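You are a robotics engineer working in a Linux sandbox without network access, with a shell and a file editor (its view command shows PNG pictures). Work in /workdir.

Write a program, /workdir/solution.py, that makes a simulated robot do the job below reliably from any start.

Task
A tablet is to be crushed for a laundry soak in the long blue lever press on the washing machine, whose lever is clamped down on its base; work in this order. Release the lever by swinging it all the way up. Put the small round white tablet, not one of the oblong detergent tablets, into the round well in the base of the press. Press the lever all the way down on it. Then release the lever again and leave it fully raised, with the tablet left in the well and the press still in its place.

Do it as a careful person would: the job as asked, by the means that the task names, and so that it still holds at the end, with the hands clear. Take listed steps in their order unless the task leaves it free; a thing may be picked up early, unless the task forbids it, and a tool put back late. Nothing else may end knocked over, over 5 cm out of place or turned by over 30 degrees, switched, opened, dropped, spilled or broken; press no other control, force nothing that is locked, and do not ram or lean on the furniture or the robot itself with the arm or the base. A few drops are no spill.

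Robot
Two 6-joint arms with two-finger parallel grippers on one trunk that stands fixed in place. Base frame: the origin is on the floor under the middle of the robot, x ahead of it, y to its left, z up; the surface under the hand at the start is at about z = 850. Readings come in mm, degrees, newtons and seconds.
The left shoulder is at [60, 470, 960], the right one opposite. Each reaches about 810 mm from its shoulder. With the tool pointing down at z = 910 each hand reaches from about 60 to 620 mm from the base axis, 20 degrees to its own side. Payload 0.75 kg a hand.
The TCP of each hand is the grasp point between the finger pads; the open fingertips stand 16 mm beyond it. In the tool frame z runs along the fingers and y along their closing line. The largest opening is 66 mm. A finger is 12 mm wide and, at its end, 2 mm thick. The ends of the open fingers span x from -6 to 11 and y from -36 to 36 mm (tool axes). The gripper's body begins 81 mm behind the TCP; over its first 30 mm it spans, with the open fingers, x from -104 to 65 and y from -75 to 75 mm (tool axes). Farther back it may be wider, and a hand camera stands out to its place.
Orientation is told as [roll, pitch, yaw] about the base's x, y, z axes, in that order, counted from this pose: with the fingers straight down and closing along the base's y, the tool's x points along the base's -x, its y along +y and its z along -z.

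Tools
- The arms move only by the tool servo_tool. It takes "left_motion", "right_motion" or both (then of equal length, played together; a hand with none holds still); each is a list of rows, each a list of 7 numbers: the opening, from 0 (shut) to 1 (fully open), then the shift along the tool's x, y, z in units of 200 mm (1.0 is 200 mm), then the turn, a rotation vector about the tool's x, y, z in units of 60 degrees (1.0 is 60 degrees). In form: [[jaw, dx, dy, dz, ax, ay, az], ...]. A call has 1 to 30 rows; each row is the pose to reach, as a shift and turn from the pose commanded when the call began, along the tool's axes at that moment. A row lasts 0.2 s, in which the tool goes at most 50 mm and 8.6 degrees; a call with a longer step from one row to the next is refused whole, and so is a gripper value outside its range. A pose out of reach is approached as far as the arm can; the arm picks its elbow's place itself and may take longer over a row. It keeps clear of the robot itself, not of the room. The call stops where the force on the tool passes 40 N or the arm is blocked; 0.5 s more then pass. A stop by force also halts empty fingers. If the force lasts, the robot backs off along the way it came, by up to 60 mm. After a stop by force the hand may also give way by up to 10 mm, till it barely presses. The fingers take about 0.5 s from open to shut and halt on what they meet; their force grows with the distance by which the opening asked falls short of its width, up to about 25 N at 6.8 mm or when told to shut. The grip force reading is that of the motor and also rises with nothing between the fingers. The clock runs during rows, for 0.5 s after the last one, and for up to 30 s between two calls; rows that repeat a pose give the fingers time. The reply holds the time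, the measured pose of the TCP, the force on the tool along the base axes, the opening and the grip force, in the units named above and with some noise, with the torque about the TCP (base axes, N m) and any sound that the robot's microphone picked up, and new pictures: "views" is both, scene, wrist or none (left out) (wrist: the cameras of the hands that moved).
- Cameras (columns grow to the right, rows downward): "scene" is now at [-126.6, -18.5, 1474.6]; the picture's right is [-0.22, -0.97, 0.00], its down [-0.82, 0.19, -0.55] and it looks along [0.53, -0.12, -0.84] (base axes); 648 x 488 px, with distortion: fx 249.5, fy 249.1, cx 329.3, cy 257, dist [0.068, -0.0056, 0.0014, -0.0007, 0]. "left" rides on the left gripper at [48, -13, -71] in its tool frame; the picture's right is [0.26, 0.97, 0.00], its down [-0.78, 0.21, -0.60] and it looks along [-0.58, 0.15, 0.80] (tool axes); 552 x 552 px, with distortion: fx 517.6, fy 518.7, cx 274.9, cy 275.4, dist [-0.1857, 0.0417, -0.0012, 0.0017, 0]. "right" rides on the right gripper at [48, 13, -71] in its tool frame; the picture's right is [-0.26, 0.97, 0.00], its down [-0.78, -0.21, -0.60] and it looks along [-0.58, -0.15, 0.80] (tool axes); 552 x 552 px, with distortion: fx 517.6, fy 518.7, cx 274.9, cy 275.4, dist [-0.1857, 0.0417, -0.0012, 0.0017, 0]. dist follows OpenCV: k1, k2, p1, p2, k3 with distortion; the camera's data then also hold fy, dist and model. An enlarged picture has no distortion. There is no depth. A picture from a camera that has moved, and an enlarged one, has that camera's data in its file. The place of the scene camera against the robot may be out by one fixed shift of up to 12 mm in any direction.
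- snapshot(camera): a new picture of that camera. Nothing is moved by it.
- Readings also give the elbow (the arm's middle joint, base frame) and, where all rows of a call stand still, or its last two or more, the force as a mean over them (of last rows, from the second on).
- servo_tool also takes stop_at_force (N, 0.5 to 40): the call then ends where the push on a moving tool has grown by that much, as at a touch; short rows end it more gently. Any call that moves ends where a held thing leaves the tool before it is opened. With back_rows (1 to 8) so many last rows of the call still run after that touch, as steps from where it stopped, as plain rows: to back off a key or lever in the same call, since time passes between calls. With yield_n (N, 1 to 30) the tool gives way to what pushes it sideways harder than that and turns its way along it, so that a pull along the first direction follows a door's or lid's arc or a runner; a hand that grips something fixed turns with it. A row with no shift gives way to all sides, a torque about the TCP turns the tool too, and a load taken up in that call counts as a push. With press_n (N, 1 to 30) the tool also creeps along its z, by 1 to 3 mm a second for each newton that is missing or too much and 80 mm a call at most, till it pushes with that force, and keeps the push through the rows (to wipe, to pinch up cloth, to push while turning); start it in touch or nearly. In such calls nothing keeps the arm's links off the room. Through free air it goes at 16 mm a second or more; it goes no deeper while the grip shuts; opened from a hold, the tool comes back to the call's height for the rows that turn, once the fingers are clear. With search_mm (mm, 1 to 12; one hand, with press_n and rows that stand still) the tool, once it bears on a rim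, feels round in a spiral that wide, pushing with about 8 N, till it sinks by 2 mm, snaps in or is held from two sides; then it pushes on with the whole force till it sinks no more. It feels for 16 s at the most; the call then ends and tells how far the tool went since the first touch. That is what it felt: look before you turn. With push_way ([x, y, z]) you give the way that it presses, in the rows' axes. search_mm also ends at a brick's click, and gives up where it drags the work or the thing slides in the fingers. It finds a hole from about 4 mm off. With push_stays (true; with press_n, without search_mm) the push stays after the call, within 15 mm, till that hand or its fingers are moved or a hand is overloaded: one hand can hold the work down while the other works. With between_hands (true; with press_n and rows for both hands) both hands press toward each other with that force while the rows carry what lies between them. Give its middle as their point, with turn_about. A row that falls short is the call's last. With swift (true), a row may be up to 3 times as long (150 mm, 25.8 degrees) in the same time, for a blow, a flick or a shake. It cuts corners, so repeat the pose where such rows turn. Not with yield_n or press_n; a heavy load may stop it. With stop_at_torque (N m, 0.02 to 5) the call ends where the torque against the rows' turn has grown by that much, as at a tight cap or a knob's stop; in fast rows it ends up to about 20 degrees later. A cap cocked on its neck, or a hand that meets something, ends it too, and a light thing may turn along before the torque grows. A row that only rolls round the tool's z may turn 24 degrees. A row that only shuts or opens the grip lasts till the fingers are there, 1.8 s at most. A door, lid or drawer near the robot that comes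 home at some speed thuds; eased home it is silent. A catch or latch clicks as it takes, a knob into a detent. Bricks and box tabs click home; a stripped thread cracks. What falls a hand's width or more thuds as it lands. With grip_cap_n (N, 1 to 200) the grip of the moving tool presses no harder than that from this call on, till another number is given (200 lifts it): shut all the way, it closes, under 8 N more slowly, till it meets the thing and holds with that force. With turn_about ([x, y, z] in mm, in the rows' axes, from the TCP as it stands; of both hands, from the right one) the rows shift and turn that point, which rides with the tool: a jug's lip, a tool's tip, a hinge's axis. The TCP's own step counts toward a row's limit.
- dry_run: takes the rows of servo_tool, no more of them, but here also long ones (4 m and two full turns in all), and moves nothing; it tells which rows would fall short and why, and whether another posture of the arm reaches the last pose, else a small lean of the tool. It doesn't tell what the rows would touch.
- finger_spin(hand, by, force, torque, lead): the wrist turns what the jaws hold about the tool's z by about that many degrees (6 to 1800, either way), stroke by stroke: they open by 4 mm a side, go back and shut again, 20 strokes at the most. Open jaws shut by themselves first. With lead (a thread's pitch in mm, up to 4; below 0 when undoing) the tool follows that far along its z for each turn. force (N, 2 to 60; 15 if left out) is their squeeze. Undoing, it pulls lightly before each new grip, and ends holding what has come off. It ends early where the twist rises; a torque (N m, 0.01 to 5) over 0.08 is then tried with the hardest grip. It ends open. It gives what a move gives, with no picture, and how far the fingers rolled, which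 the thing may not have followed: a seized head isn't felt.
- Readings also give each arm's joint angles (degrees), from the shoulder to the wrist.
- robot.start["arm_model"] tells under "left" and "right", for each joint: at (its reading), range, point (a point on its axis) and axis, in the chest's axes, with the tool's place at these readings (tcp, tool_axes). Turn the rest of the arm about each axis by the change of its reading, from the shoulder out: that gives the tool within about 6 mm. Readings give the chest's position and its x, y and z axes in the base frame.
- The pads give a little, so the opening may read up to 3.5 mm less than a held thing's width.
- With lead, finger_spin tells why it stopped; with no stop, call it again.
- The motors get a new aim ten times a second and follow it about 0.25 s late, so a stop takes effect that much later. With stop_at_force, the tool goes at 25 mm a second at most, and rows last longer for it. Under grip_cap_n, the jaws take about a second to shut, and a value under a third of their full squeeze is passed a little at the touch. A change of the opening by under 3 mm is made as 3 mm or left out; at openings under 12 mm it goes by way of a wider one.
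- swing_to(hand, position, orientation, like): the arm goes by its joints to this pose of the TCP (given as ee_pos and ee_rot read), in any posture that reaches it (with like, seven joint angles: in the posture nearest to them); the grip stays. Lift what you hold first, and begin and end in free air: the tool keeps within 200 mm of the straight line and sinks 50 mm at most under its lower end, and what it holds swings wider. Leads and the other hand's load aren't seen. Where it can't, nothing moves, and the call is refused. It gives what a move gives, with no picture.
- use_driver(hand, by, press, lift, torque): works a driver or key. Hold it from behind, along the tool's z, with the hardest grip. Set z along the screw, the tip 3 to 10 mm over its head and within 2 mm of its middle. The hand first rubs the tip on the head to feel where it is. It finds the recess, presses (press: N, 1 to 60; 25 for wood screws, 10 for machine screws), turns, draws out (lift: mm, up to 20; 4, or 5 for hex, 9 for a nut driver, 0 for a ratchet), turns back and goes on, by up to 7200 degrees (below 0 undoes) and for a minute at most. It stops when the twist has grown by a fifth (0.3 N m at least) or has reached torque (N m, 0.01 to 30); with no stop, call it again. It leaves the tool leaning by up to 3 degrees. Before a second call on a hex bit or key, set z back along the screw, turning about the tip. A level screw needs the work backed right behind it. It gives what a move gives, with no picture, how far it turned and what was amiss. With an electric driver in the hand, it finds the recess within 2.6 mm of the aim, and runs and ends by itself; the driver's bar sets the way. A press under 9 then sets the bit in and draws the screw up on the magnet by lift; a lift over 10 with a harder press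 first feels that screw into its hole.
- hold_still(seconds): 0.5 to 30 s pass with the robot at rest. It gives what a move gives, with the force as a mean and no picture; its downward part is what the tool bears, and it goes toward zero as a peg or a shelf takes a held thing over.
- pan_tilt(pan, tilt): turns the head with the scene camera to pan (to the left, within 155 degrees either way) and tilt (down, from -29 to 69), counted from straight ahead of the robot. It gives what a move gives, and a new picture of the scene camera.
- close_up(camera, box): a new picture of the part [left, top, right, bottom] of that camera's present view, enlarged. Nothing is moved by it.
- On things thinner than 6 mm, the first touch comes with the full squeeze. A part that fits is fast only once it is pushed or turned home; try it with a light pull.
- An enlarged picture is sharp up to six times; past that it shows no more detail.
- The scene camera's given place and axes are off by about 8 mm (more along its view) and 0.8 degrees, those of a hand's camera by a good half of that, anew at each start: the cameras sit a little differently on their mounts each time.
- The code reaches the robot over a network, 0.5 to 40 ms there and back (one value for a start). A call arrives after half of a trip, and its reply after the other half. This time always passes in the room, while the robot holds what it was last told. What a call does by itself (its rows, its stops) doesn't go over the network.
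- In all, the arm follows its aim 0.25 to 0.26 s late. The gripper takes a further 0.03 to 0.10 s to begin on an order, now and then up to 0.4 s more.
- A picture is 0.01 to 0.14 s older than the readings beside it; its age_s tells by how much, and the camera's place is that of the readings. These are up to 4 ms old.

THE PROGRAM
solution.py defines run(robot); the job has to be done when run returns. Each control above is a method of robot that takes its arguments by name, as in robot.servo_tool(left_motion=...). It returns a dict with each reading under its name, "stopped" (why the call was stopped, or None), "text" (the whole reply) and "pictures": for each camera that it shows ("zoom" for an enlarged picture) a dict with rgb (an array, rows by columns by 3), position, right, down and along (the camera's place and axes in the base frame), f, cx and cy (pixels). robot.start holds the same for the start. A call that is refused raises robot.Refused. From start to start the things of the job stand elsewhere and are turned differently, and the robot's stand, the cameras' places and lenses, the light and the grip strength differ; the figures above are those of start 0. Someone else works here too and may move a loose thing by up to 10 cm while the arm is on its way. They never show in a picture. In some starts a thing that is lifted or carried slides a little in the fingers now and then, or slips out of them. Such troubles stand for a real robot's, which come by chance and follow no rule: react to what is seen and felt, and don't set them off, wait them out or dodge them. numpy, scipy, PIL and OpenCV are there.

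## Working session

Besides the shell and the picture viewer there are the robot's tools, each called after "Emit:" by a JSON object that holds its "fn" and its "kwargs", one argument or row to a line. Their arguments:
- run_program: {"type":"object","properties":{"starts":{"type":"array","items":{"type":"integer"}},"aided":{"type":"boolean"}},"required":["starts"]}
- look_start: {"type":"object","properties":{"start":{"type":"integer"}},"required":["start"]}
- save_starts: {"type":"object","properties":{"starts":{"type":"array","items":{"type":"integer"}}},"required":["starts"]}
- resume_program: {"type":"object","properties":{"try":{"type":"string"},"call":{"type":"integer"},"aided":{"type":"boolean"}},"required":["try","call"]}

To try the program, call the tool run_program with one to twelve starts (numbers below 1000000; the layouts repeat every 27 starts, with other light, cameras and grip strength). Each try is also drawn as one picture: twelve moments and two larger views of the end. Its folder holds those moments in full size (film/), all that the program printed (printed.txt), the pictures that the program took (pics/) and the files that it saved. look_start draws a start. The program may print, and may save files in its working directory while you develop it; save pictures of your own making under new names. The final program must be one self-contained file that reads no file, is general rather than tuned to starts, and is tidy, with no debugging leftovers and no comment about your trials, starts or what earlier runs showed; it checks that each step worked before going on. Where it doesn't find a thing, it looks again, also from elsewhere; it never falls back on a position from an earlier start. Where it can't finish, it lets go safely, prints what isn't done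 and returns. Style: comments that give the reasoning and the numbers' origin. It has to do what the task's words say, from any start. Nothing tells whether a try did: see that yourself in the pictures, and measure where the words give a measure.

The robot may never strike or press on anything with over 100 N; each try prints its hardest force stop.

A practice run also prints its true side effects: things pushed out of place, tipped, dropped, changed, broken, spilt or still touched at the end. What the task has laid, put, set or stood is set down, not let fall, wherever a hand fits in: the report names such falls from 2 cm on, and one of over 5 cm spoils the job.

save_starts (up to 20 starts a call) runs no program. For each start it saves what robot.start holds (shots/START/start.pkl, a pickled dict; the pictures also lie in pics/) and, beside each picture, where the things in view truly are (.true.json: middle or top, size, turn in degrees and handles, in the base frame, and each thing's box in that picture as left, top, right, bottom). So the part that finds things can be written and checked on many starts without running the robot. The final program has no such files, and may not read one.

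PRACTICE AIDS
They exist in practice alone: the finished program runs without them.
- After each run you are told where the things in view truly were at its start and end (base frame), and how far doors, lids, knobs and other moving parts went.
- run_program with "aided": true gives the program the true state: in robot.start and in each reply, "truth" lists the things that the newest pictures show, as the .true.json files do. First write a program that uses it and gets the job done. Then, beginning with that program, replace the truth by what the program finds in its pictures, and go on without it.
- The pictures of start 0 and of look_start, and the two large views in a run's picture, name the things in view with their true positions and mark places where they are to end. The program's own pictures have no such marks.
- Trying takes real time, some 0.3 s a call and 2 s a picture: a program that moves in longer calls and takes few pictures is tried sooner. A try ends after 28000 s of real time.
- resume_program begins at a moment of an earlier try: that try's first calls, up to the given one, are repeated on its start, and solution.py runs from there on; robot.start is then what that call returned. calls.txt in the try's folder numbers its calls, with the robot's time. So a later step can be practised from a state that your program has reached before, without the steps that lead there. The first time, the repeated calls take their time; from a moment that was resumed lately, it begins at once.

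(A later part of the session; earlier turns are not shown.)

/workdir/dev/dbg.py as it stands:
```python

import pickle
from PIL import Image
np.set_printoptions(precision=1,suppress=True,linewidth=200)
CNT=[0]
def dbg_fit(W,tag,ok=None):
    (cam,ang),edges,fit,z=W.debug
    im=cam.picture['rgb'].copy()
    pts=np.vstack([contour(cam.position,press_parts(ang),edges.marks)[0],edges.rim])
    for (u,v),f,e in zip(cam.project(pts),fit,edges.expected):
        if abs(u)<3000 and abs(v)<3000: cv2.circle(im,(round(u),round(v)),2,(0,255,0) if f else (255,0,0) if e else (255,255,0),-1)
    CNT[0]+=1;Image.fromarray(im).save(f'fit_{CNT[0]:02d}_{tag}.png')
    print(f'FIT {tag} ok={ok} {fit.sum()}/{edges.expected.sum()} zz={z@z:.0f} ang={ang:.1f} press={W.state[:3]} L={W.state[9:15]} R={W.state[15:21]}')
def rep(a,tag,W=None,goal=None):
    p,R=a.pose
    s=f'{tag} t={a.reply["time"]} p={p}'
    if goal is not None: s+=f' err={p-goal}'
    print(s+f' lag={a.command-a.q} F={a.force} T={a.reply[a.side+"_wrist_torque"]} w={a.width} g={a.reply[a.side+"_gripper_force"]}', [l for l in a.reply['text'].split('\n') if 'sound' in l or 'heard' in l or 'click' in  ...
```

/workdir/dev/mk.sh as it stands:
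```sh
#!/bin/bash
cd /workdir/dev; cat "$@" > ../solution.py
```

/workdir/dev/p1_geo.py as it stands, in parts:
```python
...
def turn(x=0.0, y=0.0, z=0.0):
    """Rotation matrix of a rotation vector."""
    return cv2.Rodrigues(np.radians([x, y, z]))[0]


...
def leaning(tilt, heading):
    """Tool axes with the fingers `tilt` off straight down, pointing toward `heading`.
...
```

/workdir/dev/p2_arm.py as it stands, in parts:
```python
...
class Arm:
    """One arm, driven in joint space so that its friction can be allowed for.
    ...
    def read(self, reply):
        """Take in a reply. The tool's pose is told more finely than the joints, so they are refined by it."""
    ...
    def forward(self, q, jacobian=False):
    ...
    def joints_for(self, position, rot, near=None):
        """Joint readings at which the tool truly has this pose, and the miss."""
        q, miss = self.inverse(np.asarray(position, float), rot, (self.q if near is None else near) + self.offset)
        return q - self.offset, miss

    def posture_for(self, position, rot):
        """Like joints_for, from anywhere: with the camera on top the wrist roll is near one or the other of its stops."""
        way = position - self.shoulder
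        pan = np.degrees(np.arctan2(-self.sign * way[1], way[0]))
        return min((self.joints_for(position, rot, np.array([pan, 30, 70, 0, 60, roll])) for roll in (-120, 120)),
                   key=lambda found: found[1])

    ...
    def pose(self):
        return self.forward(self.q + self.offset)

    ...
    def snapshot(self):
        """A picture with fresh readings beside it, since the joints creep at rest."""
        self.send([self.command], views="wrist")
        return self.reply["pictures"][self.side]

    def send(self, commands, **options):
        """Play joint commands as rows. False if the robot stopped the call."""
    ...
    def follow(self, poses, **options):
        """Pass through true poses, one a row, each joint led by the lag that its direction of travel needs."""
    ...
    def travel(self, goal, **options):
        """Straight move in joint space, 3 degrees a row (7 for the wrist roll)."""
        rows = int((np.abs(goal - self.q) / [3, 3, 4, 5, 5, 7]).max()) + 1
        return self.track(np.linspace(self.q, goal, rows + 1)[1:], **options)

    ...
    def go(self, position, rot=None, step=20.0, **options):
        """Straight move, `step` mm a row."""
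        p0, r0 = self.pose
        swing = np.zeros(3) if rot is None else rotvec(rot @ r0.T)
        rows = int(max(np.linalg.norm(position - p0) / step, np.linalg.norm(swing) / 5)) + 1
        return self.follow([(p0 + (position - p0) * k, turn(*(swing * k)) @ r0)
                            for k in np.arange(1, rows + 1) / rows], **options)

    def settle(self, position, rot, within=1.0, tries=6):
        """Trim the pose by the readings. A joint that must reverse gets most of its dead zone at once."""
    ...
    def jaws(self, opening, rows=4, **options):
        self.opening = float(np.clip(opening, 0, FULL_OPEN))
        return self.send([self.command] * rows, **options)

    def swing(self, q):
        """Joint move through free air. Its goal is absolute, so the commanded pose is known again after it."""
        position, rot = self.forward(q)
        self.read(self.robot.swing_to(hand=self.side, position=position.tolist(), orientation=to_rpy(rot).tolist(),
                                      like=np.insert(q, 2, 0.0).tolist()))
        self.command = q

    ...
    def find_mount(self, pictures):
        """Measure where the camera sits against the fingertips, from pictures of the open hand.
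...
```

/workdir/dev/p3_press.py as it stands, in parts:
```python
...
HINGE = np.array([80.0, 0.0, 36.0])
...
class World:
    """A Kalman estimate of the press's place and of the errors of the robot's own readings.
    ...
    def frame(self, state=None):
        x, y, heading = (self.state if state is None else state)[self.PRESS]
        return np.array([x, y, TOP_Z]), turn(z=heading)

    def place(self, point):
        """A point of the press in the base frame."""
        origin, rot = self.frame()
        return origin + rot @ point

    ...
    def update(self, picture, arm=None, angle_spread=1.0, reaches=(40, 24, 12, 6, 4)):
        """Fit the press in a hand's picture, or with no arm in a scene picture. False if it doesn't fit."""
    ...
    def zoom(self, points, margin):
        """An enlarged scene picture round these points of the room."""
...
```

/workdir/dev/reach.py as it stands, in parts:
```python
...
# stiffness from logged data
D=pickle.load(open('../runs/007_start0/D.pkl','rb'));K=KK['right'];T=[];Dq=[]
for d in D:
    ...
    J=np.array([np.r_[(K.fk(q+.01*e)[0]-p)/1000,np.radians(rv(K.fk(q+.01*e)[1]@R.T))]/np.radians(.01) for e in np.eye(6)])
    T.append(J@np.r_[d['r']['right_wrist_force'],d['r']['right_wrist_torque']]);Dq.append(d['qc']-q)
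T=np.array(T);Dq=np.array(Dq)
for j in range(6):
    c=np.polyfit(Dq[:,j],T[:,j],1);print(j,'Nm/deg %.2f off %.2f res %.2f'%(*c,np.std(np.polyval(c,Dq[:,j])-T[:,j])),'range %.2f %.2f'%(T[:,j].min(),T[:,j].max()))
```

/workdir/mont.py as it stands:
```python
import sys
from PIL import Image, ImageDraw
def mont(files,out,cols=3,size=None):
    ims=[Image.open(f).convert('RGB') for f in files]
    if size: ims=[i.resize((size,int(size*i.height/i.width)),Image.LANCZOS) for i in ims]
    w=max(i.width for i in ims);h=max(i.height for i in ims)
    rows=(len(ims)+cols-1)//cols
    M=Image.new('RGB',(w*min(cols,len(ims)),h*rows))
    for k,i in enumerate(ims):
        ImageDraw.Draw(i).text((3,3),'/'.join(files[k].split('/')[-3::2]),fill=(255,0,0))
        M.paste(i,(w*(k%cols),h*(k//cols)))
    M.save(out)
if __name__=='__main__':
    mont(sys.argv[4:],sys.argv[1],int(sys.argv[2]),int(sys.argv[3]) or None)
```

```bash
cd /workdir/dev; cat > off.py <<'EOF'
import pickle,json,sys
exec(open('/workdir/dev/p1_geo.py').read());exec(open('/workdir/dev/p2_arm.py').read());exec(open('/workdir/dev/p3_press.py').read())
np.set_printoptions(precision=1,suppress=True,linewidth=200)
class Fake:
    def __init__(s,n=0): s.start=pickle.load(open(f'/workdir/shots/{n}/start.pkl','rb'))
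robot=Fake();arms={s:Arm(robot,s) for s in('left','right')}
EOF
cat > an6.py <<'EOF'
exec(open('off.py').read())
import re
D=pickle.load(open('../runs/007_start0/D.pkl','rb'));a=arms['right'];T=[];L=[];Q=[]
for d in D:
    a.read(d['r']);J=a.forward(a.q,True)[2];J=np.vstack([np.degrees(J[:3])/1000,J[3:]])
    T.append(J.T@np.r_[d['r']['right_wrist_force'],d['r']['right_wrist_torque']]);L.append(d['qc']-a.q)
T=np.array(T);L=np.array(L)
for j in range(6):
    c=np.polyfit(L[:,j],T[:,j],1);print(j,'Nm/deg %.2f off %.2f res %.2f'%(*c,np.std(np.polyval(c,L[:,j])-T[:,j])),'range %.2f %.2f'%(T[:,j].min(),T[:,j].max()))
def vec(l,k): return np.array([float(x) for x in re.search(k+r'=\[([^\]]*)\]',l).group(1).replace(',',' ').split()])
for l in open('../runs/012_start0/printed.txt'):
    if l.startswith('th') and 'w=29' in l or l.startswith('down'):
        a=arms['left' if l[0]=='d' else 'right']
        R=leaning(38,-100) if l[0]=='d' else leaning(30+.5*float(l.split()[0][2:]),0)
        q=a.posture_for(vec(l,' p'),R)[0];J=a.forward(q,True)[2];J=np.vstack([np.degrees(J[:3])/1000,J[3:]])
        print(l.split()[0],q,vec(l,'lag'),J.T@np.r_[vec(l,'F'),vec(l,'T')])
EOF
python3 an6.py
```

```text
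0 Nm/deg -4.30 off -0.05 res 0.57 range -1.34 1.74
1 Nm/deg 0.31 off 0.98 res 1.02 range -2.01 3.37
2 Nm/deg -8.81 off 0.61 res 1.94 range -5.41 5.88
3 Nm/deg -0.12 off 0.05 res 0.11 range -0.17 0.32
4 Nm/deg 7.04 off 2.20 res 2.12 range -3.95 3.69
5 Nm/deg -0.23 off -0.01 res 0.07 range -0.14 0.13
down2 [40.7 32.6 85.5 44.1 49.6 94.8] [-0.  -0.3 -0.1 -0.  -0.   0.3] [-0.8 -2.9 -3.1  0.8 -0.8  0. ]
down4 [40.8 32.7 85.6 44.2 49.5 94.7] [-0.  -0.3  0.1  0.2 -0.2 -0.1] [-0.9 -3.5 -3.1  0.7 -0.6  0. ]
down6 [40.7 32.9 85.6 44.4 49.3 94.4] [-0.  -0.3  0.1  0.4 -0.1 -0.3] [-0.6 -3.2 -3.   0.6 -0.6 -0. ]
down8 [40.7 33.  85.7 44.5 49.1 94.2] [-0.  -0.2  0.1  0.4 -0.2 -0.6] [ 0.1 -2.6 -1.1  0.3  0.5 -0.1]
down10 [40.7 33.2 85.4 44.4 49.3 94.3] [ 0.  -0.1  0.3  0.3 -0.3 -0.5] [-0.2 -4.5 -3.7  0.9 -0.5  0. ]
down12 [40.7 33.2 85.3 44.4 49.3 94.4] [ 0.1  0.1  0.2  0.  -0.3 -0.4] [-1.8 -6.2 -5.2  1.  -1.1 -0. ]
down14 [40.7 33.3 85.2 44.4 49.2 94.4] [ 0.   0.3  0.2  0.1 -0.3 -0.5] [-1.1 -6.  -4.2  0.9 -0.4 -0. ]
down16 [40.7 33.4 85.1 44.3 49.3 94.5] [ 0.   0.5  0.3  0.1 -0.3 -0.6] [-1.  -6.6 -4.   0.9 -0.   0. ]
th2 [ 72.3  33.1  80.3 -34.2  61.  -92.3] [ 0.1 -3.  -0.1 -0.2  0.3 -0.2] [ 0.8 -0.7 -4.9 -0.6 -3.8 -0. ]
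th4 [ 72.6  32.8  81.  -35.4  60.8 -91.2] [ 0.2 -3.4 -0.8 -1.   0.1  0.8] [-0.6  4.2  1.8  0.7 -0.7 -0.2]
th6 [ 72.9  32.6  81.6 -36.7  60.7 -90.1] [ 0.3 -3.9 -0.8 -1.4  0.1  1.1] [-0.8  8.9  5.   1.6 -0.4 -0.1]
th8 [ 73.2  32.3  82.  -37.9  60.8 -89.3] [ 0.2 -4.2 -0.8 -1.3 -0.   1.3] [-0.8 10.3  6.7  2.1  0.1 -0.2]
th10 [ 73.5  32.3  82.  -39.   61.  -88.4] [ 0.2 -4.6 -0.9 -1.6  0.3  1. ] [ 1.3  8.8  1.2  1.3 -3.3 -0.1]
th12 [ 73.8  32.1  82.2 -40.2  61.1 -87.6] [ 0.1 -4.9 -1.1 -1.5  0.4  1.1] [ 0.  11.   5.   2.  -1.5 -0.2]
th14 [ 74.   31.9  82.4 -41.3  61.4 -87. ] [ 0.1 -5.2 -0.9 -1.6  0.   1.3] [ 0.1 10.9  4.5  1.9 -1.9 -0.2]
th16 [ 74.3  31.8  82.5 -42.4  61.5 -86.2] [ 0.  -5.5 -1.1 -1.7  0.3  1. ] [ 0.5 12.2  5.1  2.4 -2.2 -0.1]
th18 [ 74.5  31.6  82.5 -43.5  61.9 -85.6] [-0.  -5.7 -0.9 -1.9  0.   1. ] [-0.1 12.7  6.   2.6 -1.7 -0.1]
th20 [ 74.7  31.5  82.7 -44.6  62.  -84.9] [-0.1 -6.  -1.1 -2.1  0.1  1.1] [ 1.7 12.6  4.8  2.7 -2.8 -0.1]
th30 [ 75.3  31.4  82.4 -50.   63.3 -82.3] [-0.9 -6.8 -1.5 -3.   0.3  1.2] [ 5.  15.1  5.2  3.9 -4.1 -0.1]
```

```bash
cd /workdir/dev; cat > e7.py <<'EOF'
PARK=np.array([25,-10,85,0,75,-140.])
K=np.array([4.3,3.8,5,1.3,7,1e9])
def push(a,F,gain=.7):
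    J=a.forward(a.q,True)[2];J=np.vstack([np.degrees(J[:3])/1000,J[3:]])
    tau=J.T@np.r_[a.force-F,a.reply[a.side+'_wrist_torque']]
    return a.send([a.command+gain*tau/K]*3)
def run(robot):
    arms={s:Arm(robot,s) for s in('left','right')};W=World(robot,arms)
    W.overview=robot.pan_tilt(pan=0,tilt=45)['pictures']['scene']
    for s,a in arms.items():
        a.swing(PARK)
        print(a.find_mount([robot.start['pictures'][s],a.snapshot()]),a.mount.position)
    T={t['name']:t for t in robot.start['truth'] if 'centre' in t}
    W.state[:3]=T['pill crusher']['centre'][:2]+[0]
    ok=W.update(W.zoom([W.place([x,y,z]) for x in(-110,110) for y in(-40,40) for z in(0,45)],15));dbg_fit(W,'scene',ok)
    a=arms['right'];h=arms['left']
    a.go(W.place([-40,-60,230]),leaning(30,10))
    p=W.place([-20,0,170]);a.go(p,leaning(40,0))
    ok=W.update(a.snapshot(),a);dbg_fit(W,'viewR',ok)
    a.go(W.place([-150,-90,190]),leaning(30,0))
    R=leaning(35,-108)@turn(z=90)
    if R[0,0]>0:R=R@turn(z=180)
    TIP=np.array([2.7,0,17]);hold=[-58,18,11]
    p=W.place(hold)-R@TIP-R[:,2]*90
    q,m=h.joints_for(p+[0,0,100],R,np.array([40,30,70,30,60,0.]));print(q,m);h.travel(q)
    h.go(p,R)
    ok=W.update(h.snapshot(),h);dbg_fit(W,'viewL',ok)
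    p=W.place(hold)-R@TIP-R[:,2]*40
    h.go(p,R);h.settle(p,R)
    ok=W.update(h.snapshot(),h);dbg_fit(W,'preL',ok)
    h.jaws(0)
    p=W.place(hold)-R@TIP-R[:,2]*10
    h.go(p,R,step=10);h.settle(p,R);rep(h,'above',goal=p)
    p=W.place(hold)-R@TIP
    h.go(p+R[:,2]*2,R,step=4);rep(h,'touch',goal=p)
    for f in(10,15,20,25,30,33,34,34):
        push(h,[0,0,f]);rep(h,f'hold{f}',goal=p)
    def grip(th,r=178):
        return W.place(HINGE+turn(y=th)@[-r,0,1]),leaning(33+.5*th,W.state[2])
    p,R=grip(0);pp=p-50*R[:,2]
    a.go(pp,R);a.settle(pp,R);rep(a,'pre',goal=pp)
    ok=W.update(a.snapshot(),a);dbg_fit(W,'pre',ok)
    a.jaws(48)
    p,R=grip(0);a.go(p,R,step=10);a.settle(p,R);rep(a,'at',goal=p)
    Z=lambda:W.zoom([W.place([x,y,z]) for x in(-160,110) for y in(-120,160) for z in(0,220)],5)
    Z()
    a.jaws(0,views='wrist');rep(a,'grip',goal=p)
    def ang():
        l=(a.pose[0]-W.frame()[0])@W.frame()[1]-HINGE
        return np.degrees(np.arctan2(l[2],-l[0])),np.hypot(l[0],l[2])
    for f in (8,12,16,20,23,26,28,30,32,34,35,36,37):
        ok=push(a,[0,0,-f],.9);rep(a,f'pull{f} {np.round(ang(),1)}',goal=p)
        h.read(a.reply);print('      H',h.pose[0],h.force)
        if ang()[0]>9 or not ok:break
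    a.snapshot();Z()
    if ang()[0]<=9:return
    t0=ang()[0]
    for th in list(np.arange(t0+5,101,10))+[100,104,108]:
        a.follow([grip(t) for t in np.linspace(th-3,th,3)]);rep(a,f'th{th:.0f} {np.round(ang(),1)}',goal=grip(th)[0])
        h.read(a.reply);print('      H',h.pose[0],h.force)
    Z()
    a.jaws(66,views='wrist');rep(a,'open')
    p,R=a.pose;a.go(p-70*R[:,2],R)
    robot.hold_still(seconds=2);a.snapshot();Z()
EOF
./mk.sh p1_geo.py p2_arm.py p3_press.py dbg.py e7.py
```

```text
(no output)
```

Emit:
{"fn": "run_program", "kwargs": {
  "starts": [0],
  "aided": true
}}

```text
start 0: the program ran to its end; ended at 78 s after 61 calls; force stops 1, the hardest at 44 N; side effects: crusher lever is still touched; picture: runs/013_start0/film.png
truly, at the start (base frame, mm): crusher lever middle [396.0, 0.0, 885.0], turned to 0.0 degrees (shut -100.0, open 0.0); tablet middle [389.0, -120.0, 879.0], turned 90.0 degrees; pill crusher top [429.0, 0.0, 863.0], turned -90.0 degrees; gall soap bar middle [389.0, -120.0, 863.0], turned 90.0 degrees; button middle [409.0, 100.0, 852.0], turned 90.0 degrees; pill crusher middle [399.0, 0.0, 872.0], turned -90.0 degrees; sponge middle [500.0, -280.0, 866.0]; washing machine program dial middle [299.0, -65.0, 776.0], turned to -0.0 degrees (shut 0.0, open 315.0); washing machine power button middle [307.0, -220.0, 760.0], slid to -0.0 (shut 0.0, open 2.0); washing machine soap drawer middle [390.0, 116.0, 770.0], slid to 0.0 (shut 0.0, open 200.0); bottle cap middle [659.0, 20.0, 1063.0], turned -90.0 degrees; dosing cup middle [559.0, 140.0, 880.0], turned 90.0 degrees; washing machine start button middle [307.0, -325.0, 760.0], slid to -0.0 (shut 0.0, open 2.0); tumble dryer start button middle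 [287.0, 305.0, 760.0], slid to -0.0 (shut 0.0, open 2.0)
truly, at the end (base frame, mm): crusher lever middle [398.0, 0.0, 887.0], turned to -1.2 degrees (shut -100.0, open 0.0); tablet middle [389.0, -120.0, 879.0], turned 90.0 degrees; pill crusher top [431.0, 0.0, 863.0], turned -91.0 degrees; pill crusher middle [401.0, 0.0, 872.0], turned -91.0 degrees; button middle [409.0, 100.0, 852.0], turned 90.0 degrees; washing machine program dial middle [299.0, -65.0, 776.0], turned to -0.0 degrees (shut 0.0, open 315.0); washing machine soap drawer middle [390.0, 116.0, 770.0], slid to 0.0 (shut 0.0, open 200.0); gall soap bar middle [389.0, -120.0, 863.0], turned 90.0 degrees; dosing cup middle [559.0, 140.0, 880.0], turned 90.0 degrees; washing machine power button middle [307.0, -220.0, 760.0], slid to -0.0 (shut 0.0, open 2.0); tumble dryer start button middle [287.0, 305.0, 760.0], slid to -0.0 (shut 0.0, open 2.0); laundry liquid bottle middle [659.0, 20.0, 959.0], turned -90.0 degrees; sponge middle [500.0, -280.0, 866.0]; bottle cap middle [659.0, 20.0, 1063.0], turned -90.0 degrees; detergent tablet middle [658.0, -170.0, 861.0], turned 108.0 degrees; cleaning cloth middle [468.0, 402.0, 853.0], its own corners [[579.0, 288.0, 854.0], [584.0, 505.0, 853.0], [364.0, 512.0, 854.0], [359.0, 294.0, 853.0]], 100% lying open
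truly, parts that move: crusher lever turns from -100 (shut) to 0 (open) degrees: 0 at the start, -1.2 to 0 on the way, -1.2 at the end; washing machine program dial turns from 0 (shut) to 315 (open) degrees: -0 at the start, -0 to -0 on the way, -0 at the end; washing machine power button slides from 0 (shut) to 2 (open) mm: -0 at the start, -0 to -0 on the way, -0 at the end; washing machine soap drawer slides from 0 (shut) to 200 (open) mm: 0 at the start, 0 to 0 on the way, 0 at the end; washing machine start button slides from 0 (shut) to 2 (open) mm: -0 at the start, -0 to -0 on the way, -0 at the end; tumble dryer start button slides from 0 (shut) to 2 (open) mm: -0 at the start, -0 to -0 on the way, -0 at the end; spray bottle trigger turns from 0 (shut) to 20 (open) degrees: -0 at the start, -0 to -0 on the way, -0 at the end
6.0 g=0.0 
FIT pre ok=True 34/43 zz=3 ang=0.5 press=[404.5   0.4  -0.4] L=[ 0.  -0.3 -0.2 -0.7 -0.5  2.1] R=[-0.6 -0.  -0.3 -1.4 -0.5  3.2]
at t=66.0 p=[306.7   0.9 887. ] err=[ 0.3 -0.1 -0. ] lag=[-0.1 -0.7 -0.5 -0.2 -0.2 -0.3] F=[ -3.7 -14.    0. ] T=[-0.05, -0.05, -0.01] w=48.0 g=0.0 
grip t=67.6 p=[307.3  -0.  887.5] err=[ 0.9 -1.   0.5] lag=[ 0.  -0.7 -0.5 -0.2 -0.5 -0.1] F=[-3.7 -9.9  3.2] T=[-0.07, -0.12, 0.04] w=29.4 g=25.1 
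pull8 [  0.5 177.2] t=68.8 p=[307.2  -0.1 887.6] err=[ 0.8 -1.   0.6] lag=[-0.1 -1.8 -0.5 -0.7 -0.2  0. ] F=[ -4.8 -12.4  -6.5] T=[0.55, -0.16, 0.21] w=29.4 g=25.0 
      H [353.4  27.8 875.9] [ 1.3  0.6 34.5]
pull12 [  0.5 177.2] t=69.9 p=[307.2  -0.2 887.7] err=[ 0.8 -1.1  0.7] lag=[-0.2 -2.4 -0.2 -0.7  0.   0. ] F=[ 3.2 12.6 -4.7] T=[-0.11, 0.28, -0.1] w=29.4 g=25.1 
      H [353.4  27.8 875.9] [ 0.4  0.4 35.3]
pull16 [  0.6 177.2] t=71.0 p=[307.2  -0.1 887.9] err=[ 0.8 -1.   0.9] lag=[ 0.1 -3.9 -1.4 -1.6 -0.3  0. ] F=[ -4.2 -12.9 -19.5] T=[0.26, 0.12, 0.23] w=29.4 g=25.0 
      H [353.4  27.8 875.9] [-0.5  1.7 35. ]
pull20 [  0.6 177.1] t=72.2 p=[307.3  -0.3 887.9] err=[ 0.9 -1.2  0.9] lag=[-0.1 -3.8 -0.8 -1.1 -0.   0. ] F=[  3.8  15.5 -11.7] T=[-0.38, 0.43, -0.3] w=29.4 g=25.0 
      H [353.4  27.8 876. ] [ 0.9  1.1 34.1]
pull23 [  0.9 176.9] t=73.3 p=[307.5   0.1 888.8] err=[ 1.1 -0.8  1.8] lag=[ 0.3 -5.4 -1.9 -2.  -0.6  0.1] F=[ -3.2 -12.4 -25.9] T=[0.32, 0.42, 0.22] w=29.4 g=24.9 
      H [353.4  27.9 876. ] [ 0.5  2.1 36.7]
pull26 [  1.2 176.9] t=74.4 p=[307.6   0.5 889.7] err=[ 1.1 -0.5  2.7] lag=[-0.  -5.2 -1.  -1.5 -0.5  0.1] F=[ -0.2  -2.7 -24.5] T=[0.29, 0.03, 0.36] w=29.4 g=25.2 
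      H [353.4  27.9 876.1] [ 0.   1.9 35.1]
pull28 [  1.3 176.9] t=75.5 p=[307.6   0.5 890. ] err=[ 1.1 -0.5  3. ] lag=[ 0.  -5.6 -1.2 -1.8 -0.4  0.3] F=[ -0.4   0.9 -25.3] T=[0.23, 0.14, 0.34] w=29.4 g=25.2 
      H [353.4  28.  876.1] [ 0.4  2.5 34.6]
pull30 [  1.4 177. ] t=76.7 p=[307.5   0.3 890.2] err=[ 1.  -0.7  3.2] lag=[ 0.2 -6.2 -1.6 -2.1 -0.5  0.3] F=[  3.4  12.  -27.2] T=[-0.1, 0.36, -0.05] w=29.4 g=25.1 
      H [353.4  28.  876.1] [ 0.5  2.1 35.3]
right arm stopped: stopped in row 3 (left hand): the force on the tool passed its limit at 44 N (the readings are from after the stop); the commanded pose is now the measured one
pull32 [  2. 176.] t=77.7 p=[308.6   2.4 892. ] err=[2.1 1.4 5. ] lag=[ 0.  -1.5 -0.   0.   0.   0. ] F=[ 3.3 13.3  3.6] T=[-0.16, 0.07, -0.17] w=29.4 g=25.0 
      H [354.2  28.3 876.4] [-0.3 -0.3  0.2]
```

```bash
cd /workdir; cat runs/013_start0/printed.txt | head -22; python3 mont.py /tmp/m.png 3 520 runs/013_start0/fit_0[345]*.png $(ls runs/013_start0/pics/*zoom.png | tail -2) $(ls runs/013_start0/pics/*right.png | tail -1); cat runs/013_start0/calls.txt | tail -32 | cut -c1-150
```

```text
True [ 47.7 -11.  -71.4]
True [ 49.4  10.7 -73.8]
FIT scene ok=True 168/168 zz=6 ang=-0.0 press=[403.9  -3.9  -0.4] L=[0. 0. 0. 0. 0. 0.] R=[0. 0. 0. 0. 0. 0.]
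FIT viewR ok=True 142/158 zz=2 ang=0.6 press=[401.3   1.9  -0.1] L=[0. 0. 0. 0. 0. 0.] R=[-0.3 -0.1 -0.2 -1.1 -0.5  3.1]
[39.8 16.8 76.6 33.5 74.9 16.2] 0.000501093168625164
FIT viewL ok=True 109/111 zz=1 ang=0.0 press=[403.3   0.3  -0.4] L=[-0.  -0.3 -0.2 -0.6 -0.3  2. ] R=[-0.5 -0.1 -0.2 -1.2 -0.4  3.1]
FIT preL ok=True 95/104 zz=1 ang=0.1 press=[403.9   0.1  -0.5] L=[ 0.1 -0.3 -0.2 -0.7 -0.5  2.1] R=[-0.6 -0.1 -0.2 -1.2 -0.4  3.1]
above t=37.6 p=[353.4  32.6 882.7] err=[ 0.   0.1 -0.4] lag=[ 0.3 -2.5 -0.9 -0.  -0.2  0.3] F=[-0.4  2.  -7.9] T=[0.08, 0.25, -0.16] w=0.0 g=17.2 
touch t=39.0 p=[351.8  26.8 875.9] err=[ 0.2 -0.2  1. ] lag=[ 0.3  0.1 -0.7  0.3 -0.3 -0.1] F=[-10.   13.9   5. ] T=[0.17, 0.24, -0.26] w=0.0 g=17.4 
hold10 t=40.1 p=[351.9  26.5 875.8] err=[ 0.3 -0.5  0.9] lag=[ 0.4  0.8  0.4 -0.7 -0.1 -0.1] F=[-3.2  4.7 12.6] T=[-0.1, -0.24, 0.21] w=0.0 g=16.7 
hold15 t=41.2 p=[351.9  26.6 875.8] err=[ 0.3 -0.4  0.9] lag=[ 0.4  1.1  0.7 -0.9  0.1 -0.3] F=[ 0.6  2.3 15.6] T=[-0.19, 0.26, 0.02] w=0.0 g=17.4 
hold20 t=42.4 p=[352.   26.6 875.8] err=[ 0.4 -0.4  0.9] lag=[ 0.2  1.6  1.  -1.1  0.1 -0.3] F=[ 7.5 -6.4 20.3] T=[0.05, 0.25, -0.29] w=0.0 g=17.4 
hold25 t=43.5 p=[352.   26.6 875.8] err=[ 0.4 -0.4  0.9] lag=[ 0.1  1.9  0.8 -1.3 -0.1 -0.1] F=[-0.4  1.8 20.6] T=[-0.02, 0.0, -0.03] w=0.0 g=17.2 
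hold30 t=44.6 p=[352.1  26.6 875.8] err=[ 0.5 -0.4  0.9] lag=[ 0.   2.8  1.2 -1.8 -0.  -0.1] F=[ 3.2 -1.7 29.5] T=[-0.03, 0.28, -0.32] w=0.0 g=16.9 
hold33 t=45.7 p=[352.2  26.6 875.7] err=[ 0.6 -0.4  0.8] lag=[-0.   3.1  1.2 -2.1 -0.1  0. ] F=[ 8.2 -8.1 33.4] T=[0.06, 0.37, -0.33] w=0.0 g=17.3 
hold34 t=46.9 p=[352.2  26.6 875.7] err=[ 0.6 -0.4  0.8] lag=[-0.2  3.1  0.7 -1.8 -0.1 -0.3] F=[-4.7  4.3 29.3] T=[-0.33, 0.1, 0.08] w=0.0 g=16.6 
hold34 t=48.0 p=[352.2  26.7 875.8] err=[ 0.6 -0.3  0.9] lag=[-0.1  3.6  1.2 -2.1  0.  -0.3] F=[ 5.3 -3.5 35. ] T=[-0.01, 0.24, -0.31] w=0.0 g=17.3 
pre t=55.9 p=[278.   -0.2 928.4] err=[-0.7 -1.3 -0.6] lag=[-0.2 -0.7 -0.3 -0.2 -0.2  0.4] F=[ -3.1 -14.   -1.8] T=[0.12, -0.11, 0.2] w=66.0 g=0.0 
FIT pre ok=True 34/43 zz=3 ang=0.5 press=[404.5   0.4  -0.4] L=[ 0.  -0.3 -0.2 -0.7 -0.5  2.1] R=[-0.6 -0.  -0.3 -1.4 -0.5  3.2]
at t=66.0 p=[306.7   0.9 887. ] err=[ 0.3 -0.1 -0. ] lag=[-0.1 -0.7 -0.5 -0.2 -0.2 -0.3] F=[ -3.7 -14.    0. ] T=[-0.05, -0.05, -0.01] w=48.0 g=0.0 
grip t=67.6 p=[307.3  -0.  887.5] err=[ 0.9 -1.   0.5] lag=[ 0.  -0.7 -0.5 -0.2 -0.5 -0.1] F=[-3.7 -9.9  3.2] T=[-0.07, -0.12, 0.04] w=29.4 g=25.1 
pull8 [  0.5 177.2] t=68.8 p=[307.2  -0.1 887.6] err=[ 0.8 -1.   0.6] lag=[-0.1 -1.8 -0.5 -0.7 -0.2  0. ] F=[ -4.8 -12.4  -6.5] T=[0.55, -0.16, 0.21] w=29.4 g=25.0 
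30 45.7 s servo_tool
31 46.9 s servo_tool
32 48.0 s servo_tool
33 50.3 s servo_tool
34 51.3 s servo_tool
35 52.2 s servo_tool
36 53.1 s servo_tool
37 54.0 s servo_tool
38 55.0 s servo_tool
39 55.9 s servo_tool
40 56.6 s servo_tool
41 58.5 s servo_tool
42 60.5 s servo_tool
43 61.4 s servo_tool
44 62.3 s servo_tool
45 63.3 s servo_tool
46 64.2 s servo_tool
47 65.1 s servo_tool
48 66.0 s servo_tool
49 66.1 s close_up
50 67.6 s servo_tool
51 68.8 s servo_tool
52 69.9 s servo_tool
53 71.0 s servo_tool
54 72.2 s servo_tool
55 73.3 s servo_tool
56 74.4 s servo_tool
57 75.5 s servo_tool
58 76.7 s servo_tool
59 77.7 s servo_tool
60 78.4 s servo_tool
61 78.5 s close_up
```

View /tmp/m.png

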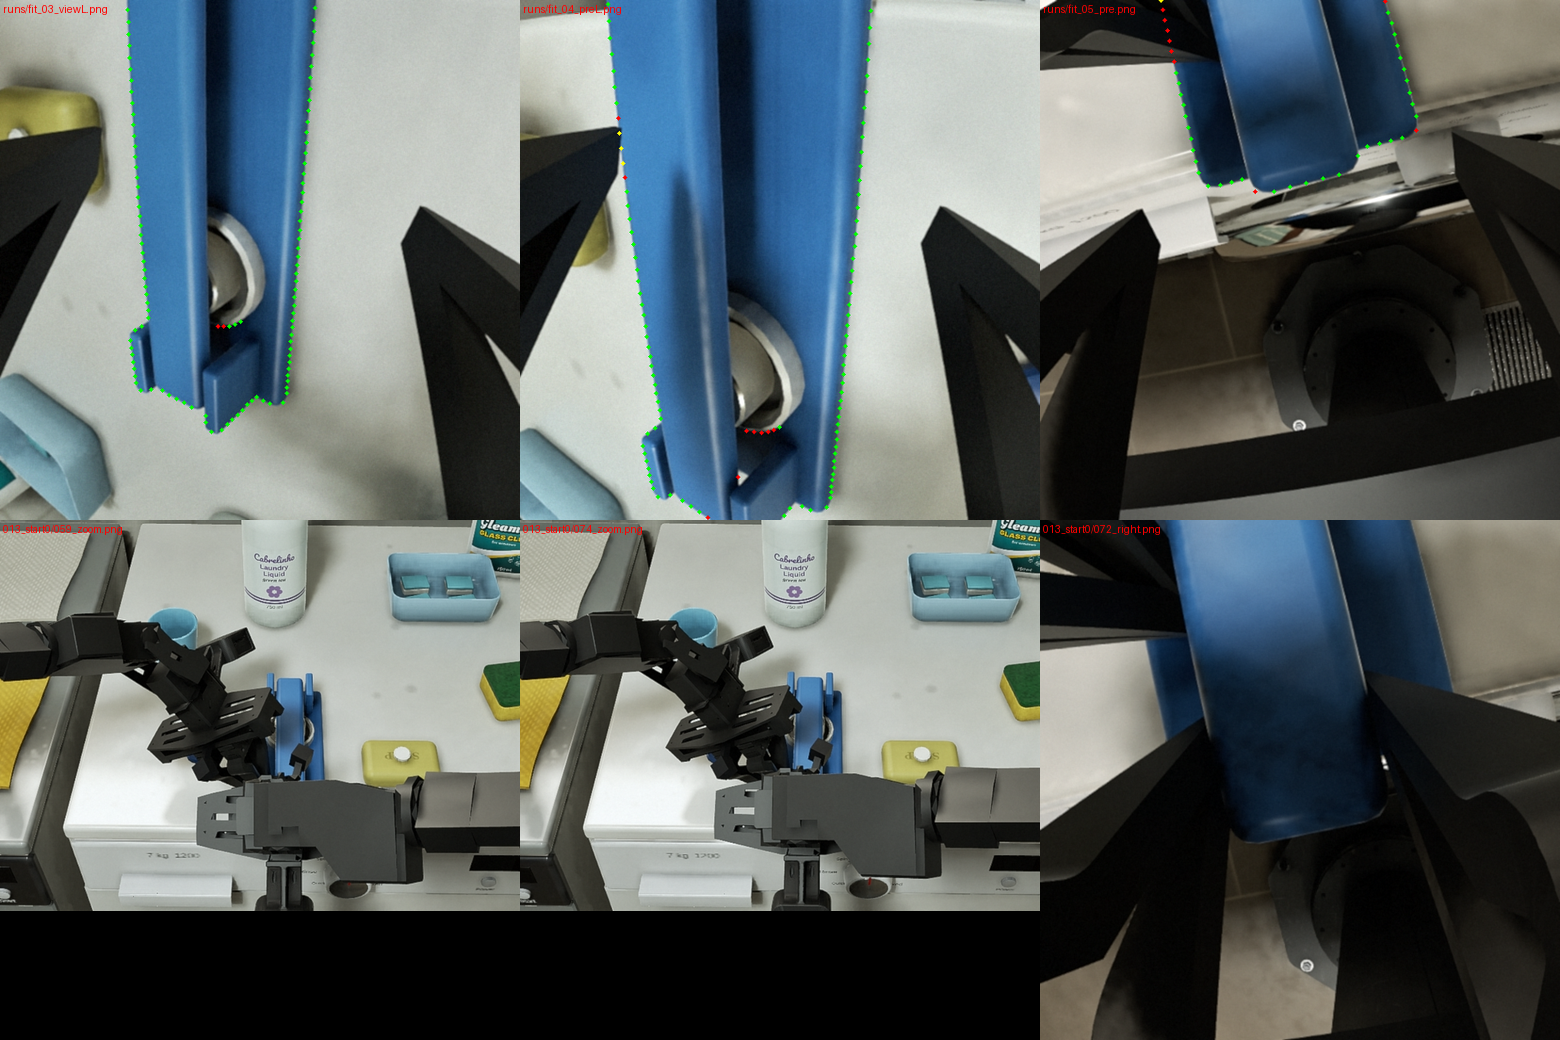

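```bash
cd /workdir/dev; python3 - <<'EOF'
s=open('e7.py').read()
s=s.replace("""def run(robot):""","""def lag_for(a,F):
    J=a.forward(a.q,True)[2];return (np.degrees(J[:3])/1000).T@F/K
def run(robot):""")
s=s.replace("""    for f in(10,15,20,25,30,33,34,34):
        push(h,[0,0,f]);rep(h,f'hold{f}',goal=p)""","""    c0=h.q+[0,-1.5,0,0,0,0]
    for f in(10,20,26):
        h.send([c0+lag_for(h,[0,0,-f])]*2);rep(h,f'hold{f}',goal=p)""")
s=s.replace("""    for f in (8,12,16,20,23,26,28,30,32,34,35,36,37):
        ok=push(a,[0,0,-f],.9);""","""    c0=a.q+[0,-1.5,0,0,0,0]
    for f in (8,16,22,26,30,33,36,39,42,45,48,51,54,57,60,63):
        c1=c0+lag_for(a,[0,0,f]);ok=a.send(list(np.linspace(a.command,c1,4)[1:]));""")
open('e8.py','w').write(s)
EOF
./mk.sh p1_geo.py p2_arm.py p3_press.py dbg.py e8.py
```

```text
(no output)
```

Emit:
{"fn": "run_program", "kwargs": {
  "starts": [0],
  "aided": true
}}

```text
start 0: the program ran to its end; ended at 69 s after 52 calls; force stops 1, the hardest at 40 N; side effects: pill crusher is still touched; crusher lever is still touched; picture: runs/014_start0/film.png
truly, at the start (base frame, mm): crusher lever middle [396.0, 0.0, 885.0], turned to 0.0 degrees (shut -100.0, open 0.0); tablet middle [389.0, -120.0, 879.0], turned 90.0 degrees; pill crusher top [429.0, 0.0, 863.0], turned -90.0 degrees; gall soap bar middle [389.0, -120.0, 863.0], turned 90.0 degrees; button middle [409.0, 100.0, 852.0], turned 90.0 degrees; pill crusher middle [399.0, 0.0, 872.0], turned -90.0 degrees; sponge middle [500.0, -280.0, 866.0]; washing machine program dial middle [299.0, -65.0, 776.0], turned to -0.0 degrees (shut 0.0, open 315.0); washing machine power button middle [307.0, -220.0, 760.0], slid to -0.0 (shut 0.0, open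 2.0); washing machine soap drawer middle [390.0, 116.0, 770.0], slid to 0.0 (shut 0.0, open 200.0); bottle cap middle [659.0, 20.0, 1063.0], turned -90.0 degrees; dosing cup middle [559.0, 140.0, 880.0], turned 90.0 degrees; washing machine start button middle [307.0, -325.0, 760.0], slid to -0.0 (shut 0.0, open 2.0); tumble dryer start button middle [287.0, 305.0, 760.0], slid to -0.0 (shut 0.0, open 2.0)
truly, at the end (base frame, mm): crusher lever middle [398.0, 4.0, 890.0], turned to -2.5 degrees (shut -100.0, open 0.0); tablet middle [389.0, -120.0, 879.0], turned 90.0 degrees; pill crusher top [431.0, 3.0, 864.0], turned -90.0 degrees; pill crusher middle [401.0, 4.0, 874.0], turned -90.0 degrees; button middle [409.0, 100.0, 852.0], turned 90.0 degrees; washing machine program dial middle [299.0, -65.0, 776.0], turned to -0.0 degrees (shut 0.0, open 315.0); washing machine soap drawer middle [390.0, 116.0, 770.0], slid to 0.0 (shut 0.0, open 200.0); gall soap bar middle [389.0, -120.0, 863.0], turned 90.0 degrees; dosing cup middle [559.0, 140.0, 880.0], turned 90.0 degrees; washing machine power button middle [307.0, -220.0, 760.0], slid to -0.0 (shut 0.0, open 2.0); tumble dryer start button middle [287.0, 305.0, 760.0], slid to -0.0 (shut 0.0, open 2.0); laundry liquid bottle middle [659.0, 20.0, 959.0], turned -90.0 degrees; sponge middle [500.0, -280.0, 866.0]; bottle cap middle [659.0, 20.0, 1063.0], turned -90.0 degrees; detergent tablet middle [658.0, -170.0, 861.0], turned 108.0 degrees; cleaning cloth middle [468.0, 402.0, 853.0], its own corners [[579.0, 288.0, 854.0], [584.0, 505.0, 853.0], [364.0, 512.0, 854.0], [359.0, 294.0, 853.0]], 100% lying open
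truly, parts that move: crusher lever turns from -100 (shut) to 0 (open) degrees: 0 at the start, -2.5 to 0 on the way, -2.5 at the end; washing machine program dial turns from 0 (shut) to 315 (open) degrees: -0 at the start, -0 to -0 on the way, -0 at the end; washing machine power button slides from 0 (shut) to 2 (open) mm: -0 at the start, -0 to -0 on the way, -0 at the end; washing machine soap drawer slides from 0 (shut) to 200 (open) mm: 0 at the start, 0 to 0 on the way, 0 at the end; washing machine start button slides from 0 (shut) to 2 (open) mm: -0 at the start, -0 to -0 on the way, -0 at the end; tumble dryer start button slides from 0 (shut) to 2 (open) mm: -0 at the start, -0 to -0 on the way, -0 at the end; spray bottle trigger turns from 0 (shut) to 20 (open) degrees: -0 at the start, -0 to -0 on the way, -0 at the end
2.3  0.1  0.1 -0.3  0.1] F=[ 3.9 16.6 -1.4] T=[-0.31, -0.09, -0.12] w=48.0 g=0.1 
grip t=56.9 p=[304.7   0.1 885.8] err=[-0.6 -0.7 -1.2] lag=[-0.2 -2.2 -0.2  0.  -0.   0.1] F=[ 4.9 18.6 -0.6] T=[-0.59, -0.12, -0.24] w=29.4 g=25.1 
pull8 [ -0.  178.6] t=58.1 p=[304.7   0.1 885.9] err=[-0.6 -0.7 -1.1] lag=[ 0.  -2.6 -0.5 -0.6 -0.   0. ] F=[ 2.5  9.1 -5.1] T=[-0.37, 0.3, -0.14] w=29.4 g=25.7 
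      H [350.8  28.1 876. ] [ 1.7 -4.2 23.5]
pull16 [  0.  178.7] t=59.2 p=[304.6   0.  886.1] err=[-0.7 -0.7 -0.9] lag=[ 0.  -3.6 -0.9 -1.3 -0.1  0.1] F=[  0.8  -2.2 -15.3] T=[0.13, -0.08, 0.1] w=29.4 g=24.8 
      H [350.7  28.1 876. ] [ 2.6 -3.9 23.3]
pull22 [  0.2 178.8] t=60.3 p=[304.5   0.1 886.6] err=[-0.8 -0.6 -0.4] lag=[ 0.  -4.4 -1.2 -1.7 -0.1  0.2] F=[ -0.2  -3.5 -21. ] T=[0.18, 0.14, 0.22] w=29.4 g=25.4 
      H [350.6  28.2 876.1] [ 2.1 -3.8 24. ]
pull26 [  0.3 178.7] t=61.5 p=[304.6   0.1 887. ] err=[-0.7 -0.6  0. ] lag=[ 0.  -5.  -1.4 -2.  -0.2  0.2] F=[  1.4   6.9 -20.4] T=[-0.25, 0.36, -0.15] w=29.4 g=24.9 
      H [350.6  28.3 876.1] [ 2.3 -3.  24.1]
pull30 [  0.7 178.7] t=62.6 p=[304.6   0.5 888.2] err=[-0.7 -0.2  1.2] lag=[-0.  -5.4 -1.6 -2.2 -0.3  0.1] F=[  0.6   4.3 -23.4] T=[0.05, 0.61, -0.07] w=29.1 g=25.2 
      H [350.7  28.6 876.2] [ 3.7 -3.2 25.1]
pull33 [  1.4 178.3] t=63.7 p=[305.    1.8 890.3] err=[-0.2  1.1  3.3] lag=[-0.  -5.8 -1.4 -2.5 -0.4  0.2] F=[ -0.8   6.1 -26.7] T=[-0.28, 0.17, -0.24] w=29.4 g=25.2 
      H [350.9  29.1 876.4] [ 3.5 -3.6 25.3]
pull36 [  1.6 178.5] t=64.9 p=[304.8   2.  891. ] err=[-0.4  1.3  4. ] lag=[-0.1 -6.2 -1.5 -2.6 -0.5  0. ] F=[ -0.8   0.8 -30. ] T=[0.29, 0.55, -0.03] w=29.4 g=25.3 
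      H [351.   29.2 876.5] [ 3.7 -1.4 25.1]
pull39 [  2.1 178.1] t=66.0 p=[305.3   2.8 892.6] err=[0.1 2.  5.6] lag=[-0.1 -6.7 -1.3 -2.8 -0.8  0.2] F=[ -2.5  -0.8 -31. ] T=[0.24, 0.35, 0.01] w=29.4 g=24.9 
      H [351.3  29.6 876.5] [ 4.8 -1.2 25.6]
pull42 [  2.8 177.5] t=67.1 p=[306.    3.5 894.6] err=[0.7 2.7 7.6] lag=[-0.2 -7.  -1.4 -2.6 -0.9 -0.2] F=[ -1.7   4.3 -32.6] T=[0.23, 0.27, 0.01] w=29.4 g=24.9 
      H [352.   30.7 876.7] [ 4.1 -0.3 26.3]
right arm stopped: stopped in row 3 (right hand): the force on the tool passed its limit at 40 N (the readings are from after the stop); the commanded pose is now the measured one
pull45 [  2.9 176.5] t=68.4 p=[307.    4.6 895.1] err=[1.7 3.8 8.1] lag=[ 0.  -1.5 -0.   0.   0.   0. ] F=[0.4 3.1 0.3] T=[0.28, -0.11, 0.19] w=29.4 g=24.7 
      H [352.9  31.2 876.7] [ 0.3  0.4 -0.1]
```

```bash
cd /workdir; cat runs/014_start0/printed.txt | tail -n +7 | cut -c1-200
```

```text
FIT preL ok=True 96/102 zz=0 ang=0.1 press=[404.1   0.2  -0.4] L=[ 0.  -0.3 -0.2 -0.7 -0.5  2.1] R=[-0.5 -0.1 -0.2 -1.3 -0.5  3.3]
above t=37.7 p=[353.8  33.1 882.4] err=[ 0.2  0.6 -0.8] lag=[-0.1 -2.4  0.2  0.5 -0.2 -0.3] F=[ 14.2 -14.4  -4.4] T=[0.1, 0.2, -0.14] w=0.0 g=16.8 
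touch t=39.0 p=[351.8  26.9 876.2] err=[-0.  -0.1  1.3] lag=[ 0.3  0.2 -0.9  0.2 -0.1 -0.3] F=[-11.   14.2   5.5] T=[0.19, 0.19, -0.25] w=0.0 g=17.3 
hold10 t=39.9 p=[351.8  27.  876.2] err=[-0.  -0.   1.3] lag=[-0.  -0.1  0.5 -0.7  0.1  0.1] F=[ 6.1 -7.8  7.7] T=[-0.05, -0.18, 0.08] w=0.0 g=17.1 
hold20 t=40.9 p=[351.9  27.2 876.1] err=[0.1 0.2 1.2] lag=[ 0.   1.3  1.1 -1.4  0.1 -0.2] F=[  8.6 -10.   18. ] T=[0.04, 0.2, -0.27] w=0.0 g=17.2 
hold26 t=41.8 p=[351.8  27.4 876.1] err=[-0.   0.4  1.2] lag=[-0.   2.2  1.2 -1.9  0.4 -0.3] F=[  8.2 -11.4  22.1] T=[-0.2, -0.28, 0.25] w=0.0 g=17.6 
pre t=46.9 p=[279.3   0.8 929.3] err=[ 0.4 -0.3  0.4] lag=[-0.1 -2.4 -0.3 -0.3 -0.1  0.1] F=[ 0.8  4.2 -5. ] T=[-0.12, 0.11, -0.13] w=66.0 g=0.0 
FIT pre ok=True 36/44 zz=1 ang=-0.2 press=[403.2  -0.2  -0.6] L=[ 0.1 -0.3 -0.2 -0.7 -0.5  2. ] R=[-0.4 -0.1 -0.1 -1.5 -0.3  3.5]
at t=55.4 p=[305.1   0.6 886.5] err=[-0.2 -0.1 -0.5] lag=[-0.2 -2.3  0.1  0.1 -0.3  0.1] F=[ 3.9 16.6 -1.4] T=[-0.31, -0.09, -0.12] w=48.0 g=0.1 
grip t=56.9 p=[304.7   0.1 885.8] err=[-0.6 -0.7 -1.2] lag=[-0.2 -2.2 -0.2  0.  -0.   0.1] F=[ 4.9 18.6 -0.6] T=[-0.59, -0.12, -0.24] w=29.4 g=25.1 
pull8 [ -0.  178.6] t=58.1 p=[304.7   0.1 885.9] err=[-0.6 -0.7 -1.1] lag=[ 0.  -2.6 -0.5 -0.6 -0.   0. ] F=[ 2.5  9.1 -5.1] T=[-0.37, 0.3, -0.14] w=29.4 g=25.7 
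      H [350.8  28.1 876. ] [ 1.7 -4.2 23.5]
pull16 [  0.  178.7] t=59.2 p=[304.6   0.  886.1] err=[-0.7 -0.7 -0.9] lag=[ 0.  -3.6 -0.9 -1.3 -0.1  0.1] F=[  0.8  -2.2 -15.3] T=[0.13, -0.08, 0.1] w=29.4 g=24.8 
      H [350.7  28.1 876. ] [ 2.6 -3.9 23.3]
pull22 [  0.2 178.8] t=60.3 p=[304.5   0.1 886.6] err=[-0.8 -0.6 -0.4] lag=[ 0.  -4.4 -1.2 -1.7 -0.1  0.2] F=[ -0.2  -3.5 -21. ] T=[0.18, 0.14, 0.22] w=29.4 g=25.4 
      H [350.6  28.2 876.1] [ 2.1 -3.8 24. ]
pull26 [  0.3 178.7] t=61.5 p=[304.6   0.1 887. ] err=[-0.7 -0.6  0. ] lag=[ 0.  -5.  -1.4 -2.  -0.2  0.2] F=[  1.4   6.9 -20.4] T=[-0.25, 0.36, -0.15] w=29.4 g=24.9 
      H [350.6  28.3 876.1] [ 2.3 -3.  24.1]
pull30 [  0.7 178.7] t=62.6 p=[304.6   0.5 888.2] err=[-0.7 -0.2  1.2] lag=[-0.  -5.4 -1.6 -2.2 -0.3  0.1] F=[  0.6   4.3 -23.4] T=[0.05, 0.61, -0.07] w=29.1 g=25.2 
      H [350.7  28.6 876.2] [ 3.7 -3.2 25.1]
pull33 [  1.4 178.3] t=63.7 p=[305.    1.8 890.3] err=[-0.2  1.1  3.3] lag=[-0.  -5.8 -1.4 -2.5 -0.4  0.2] F=[ -0.8   6.1 -26.7] T=[-0.28, 0.17, -0.24] w=29.4 g=25.2 
      H [350.9  29.1 876.4] [ 3.5 -3.6 25.3]
pull36 [  1.6 178.5] t=64.9 p=[304.8   2.  891. ] err=[-0.4  1.3  4. ] lag=[-0.1 -6.2 -1.5 -2.6 -0.5  0. ] F=[ -0.8   0.8 -30. ] T=[0.29, 0.55, -0.03] w=29.4 g=25.3 
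      H [351.   29.2 876.5] [ 3.7 -1.4 25.1]
pull39 [  2.1 178.1] t=66.0 p=[305.3   2.8 892.6] err=[0.1 2.  5.6] lag=[-0.1 -6.7 -1.3 -2.8 -0.8  0.2] F=[ -2.5  -0.8 -31. ] T=[0.24, 0.35, 0.01] w=29.4 g=24.9 
      H [351.3  29.6 876.5] [ 4.8 -1.2 25.6]
pull42 [  2.8 177.5] t=67.1 p=[306.    3.5 894.6] err=[0.7 2.7 7.6] lag=[-0.2 -7.  -1.4 -2.6 -0.9 -0.2] F=[ -1.7   4.3 -32.6] T=[0.23, 0.27, 0.01] w=29.4 g=24.9 
      H [352.   30.7 876.7] [ 4.1 -0.3 26.3]
right arm stopped: stopped in row 3 (right hand): the force on the tool passed its limit at 40 N (the readings are from after the stop); the commanded pose is now the measured one
pull45 [  2.9 176.5] t=68.4 p=[307.    4.6 895.1] err=[1.7 3.8 8.1] lag=[ 0.  -1.5 -0.   0.   0.   0. ] F=[0.4 3.1 0.3] T=[0.28, -0.11, 0.19] w=29.4 g=24.7 
      H [352.9  31.2 876.7] [ 0.3  0.4 -0.1]
```

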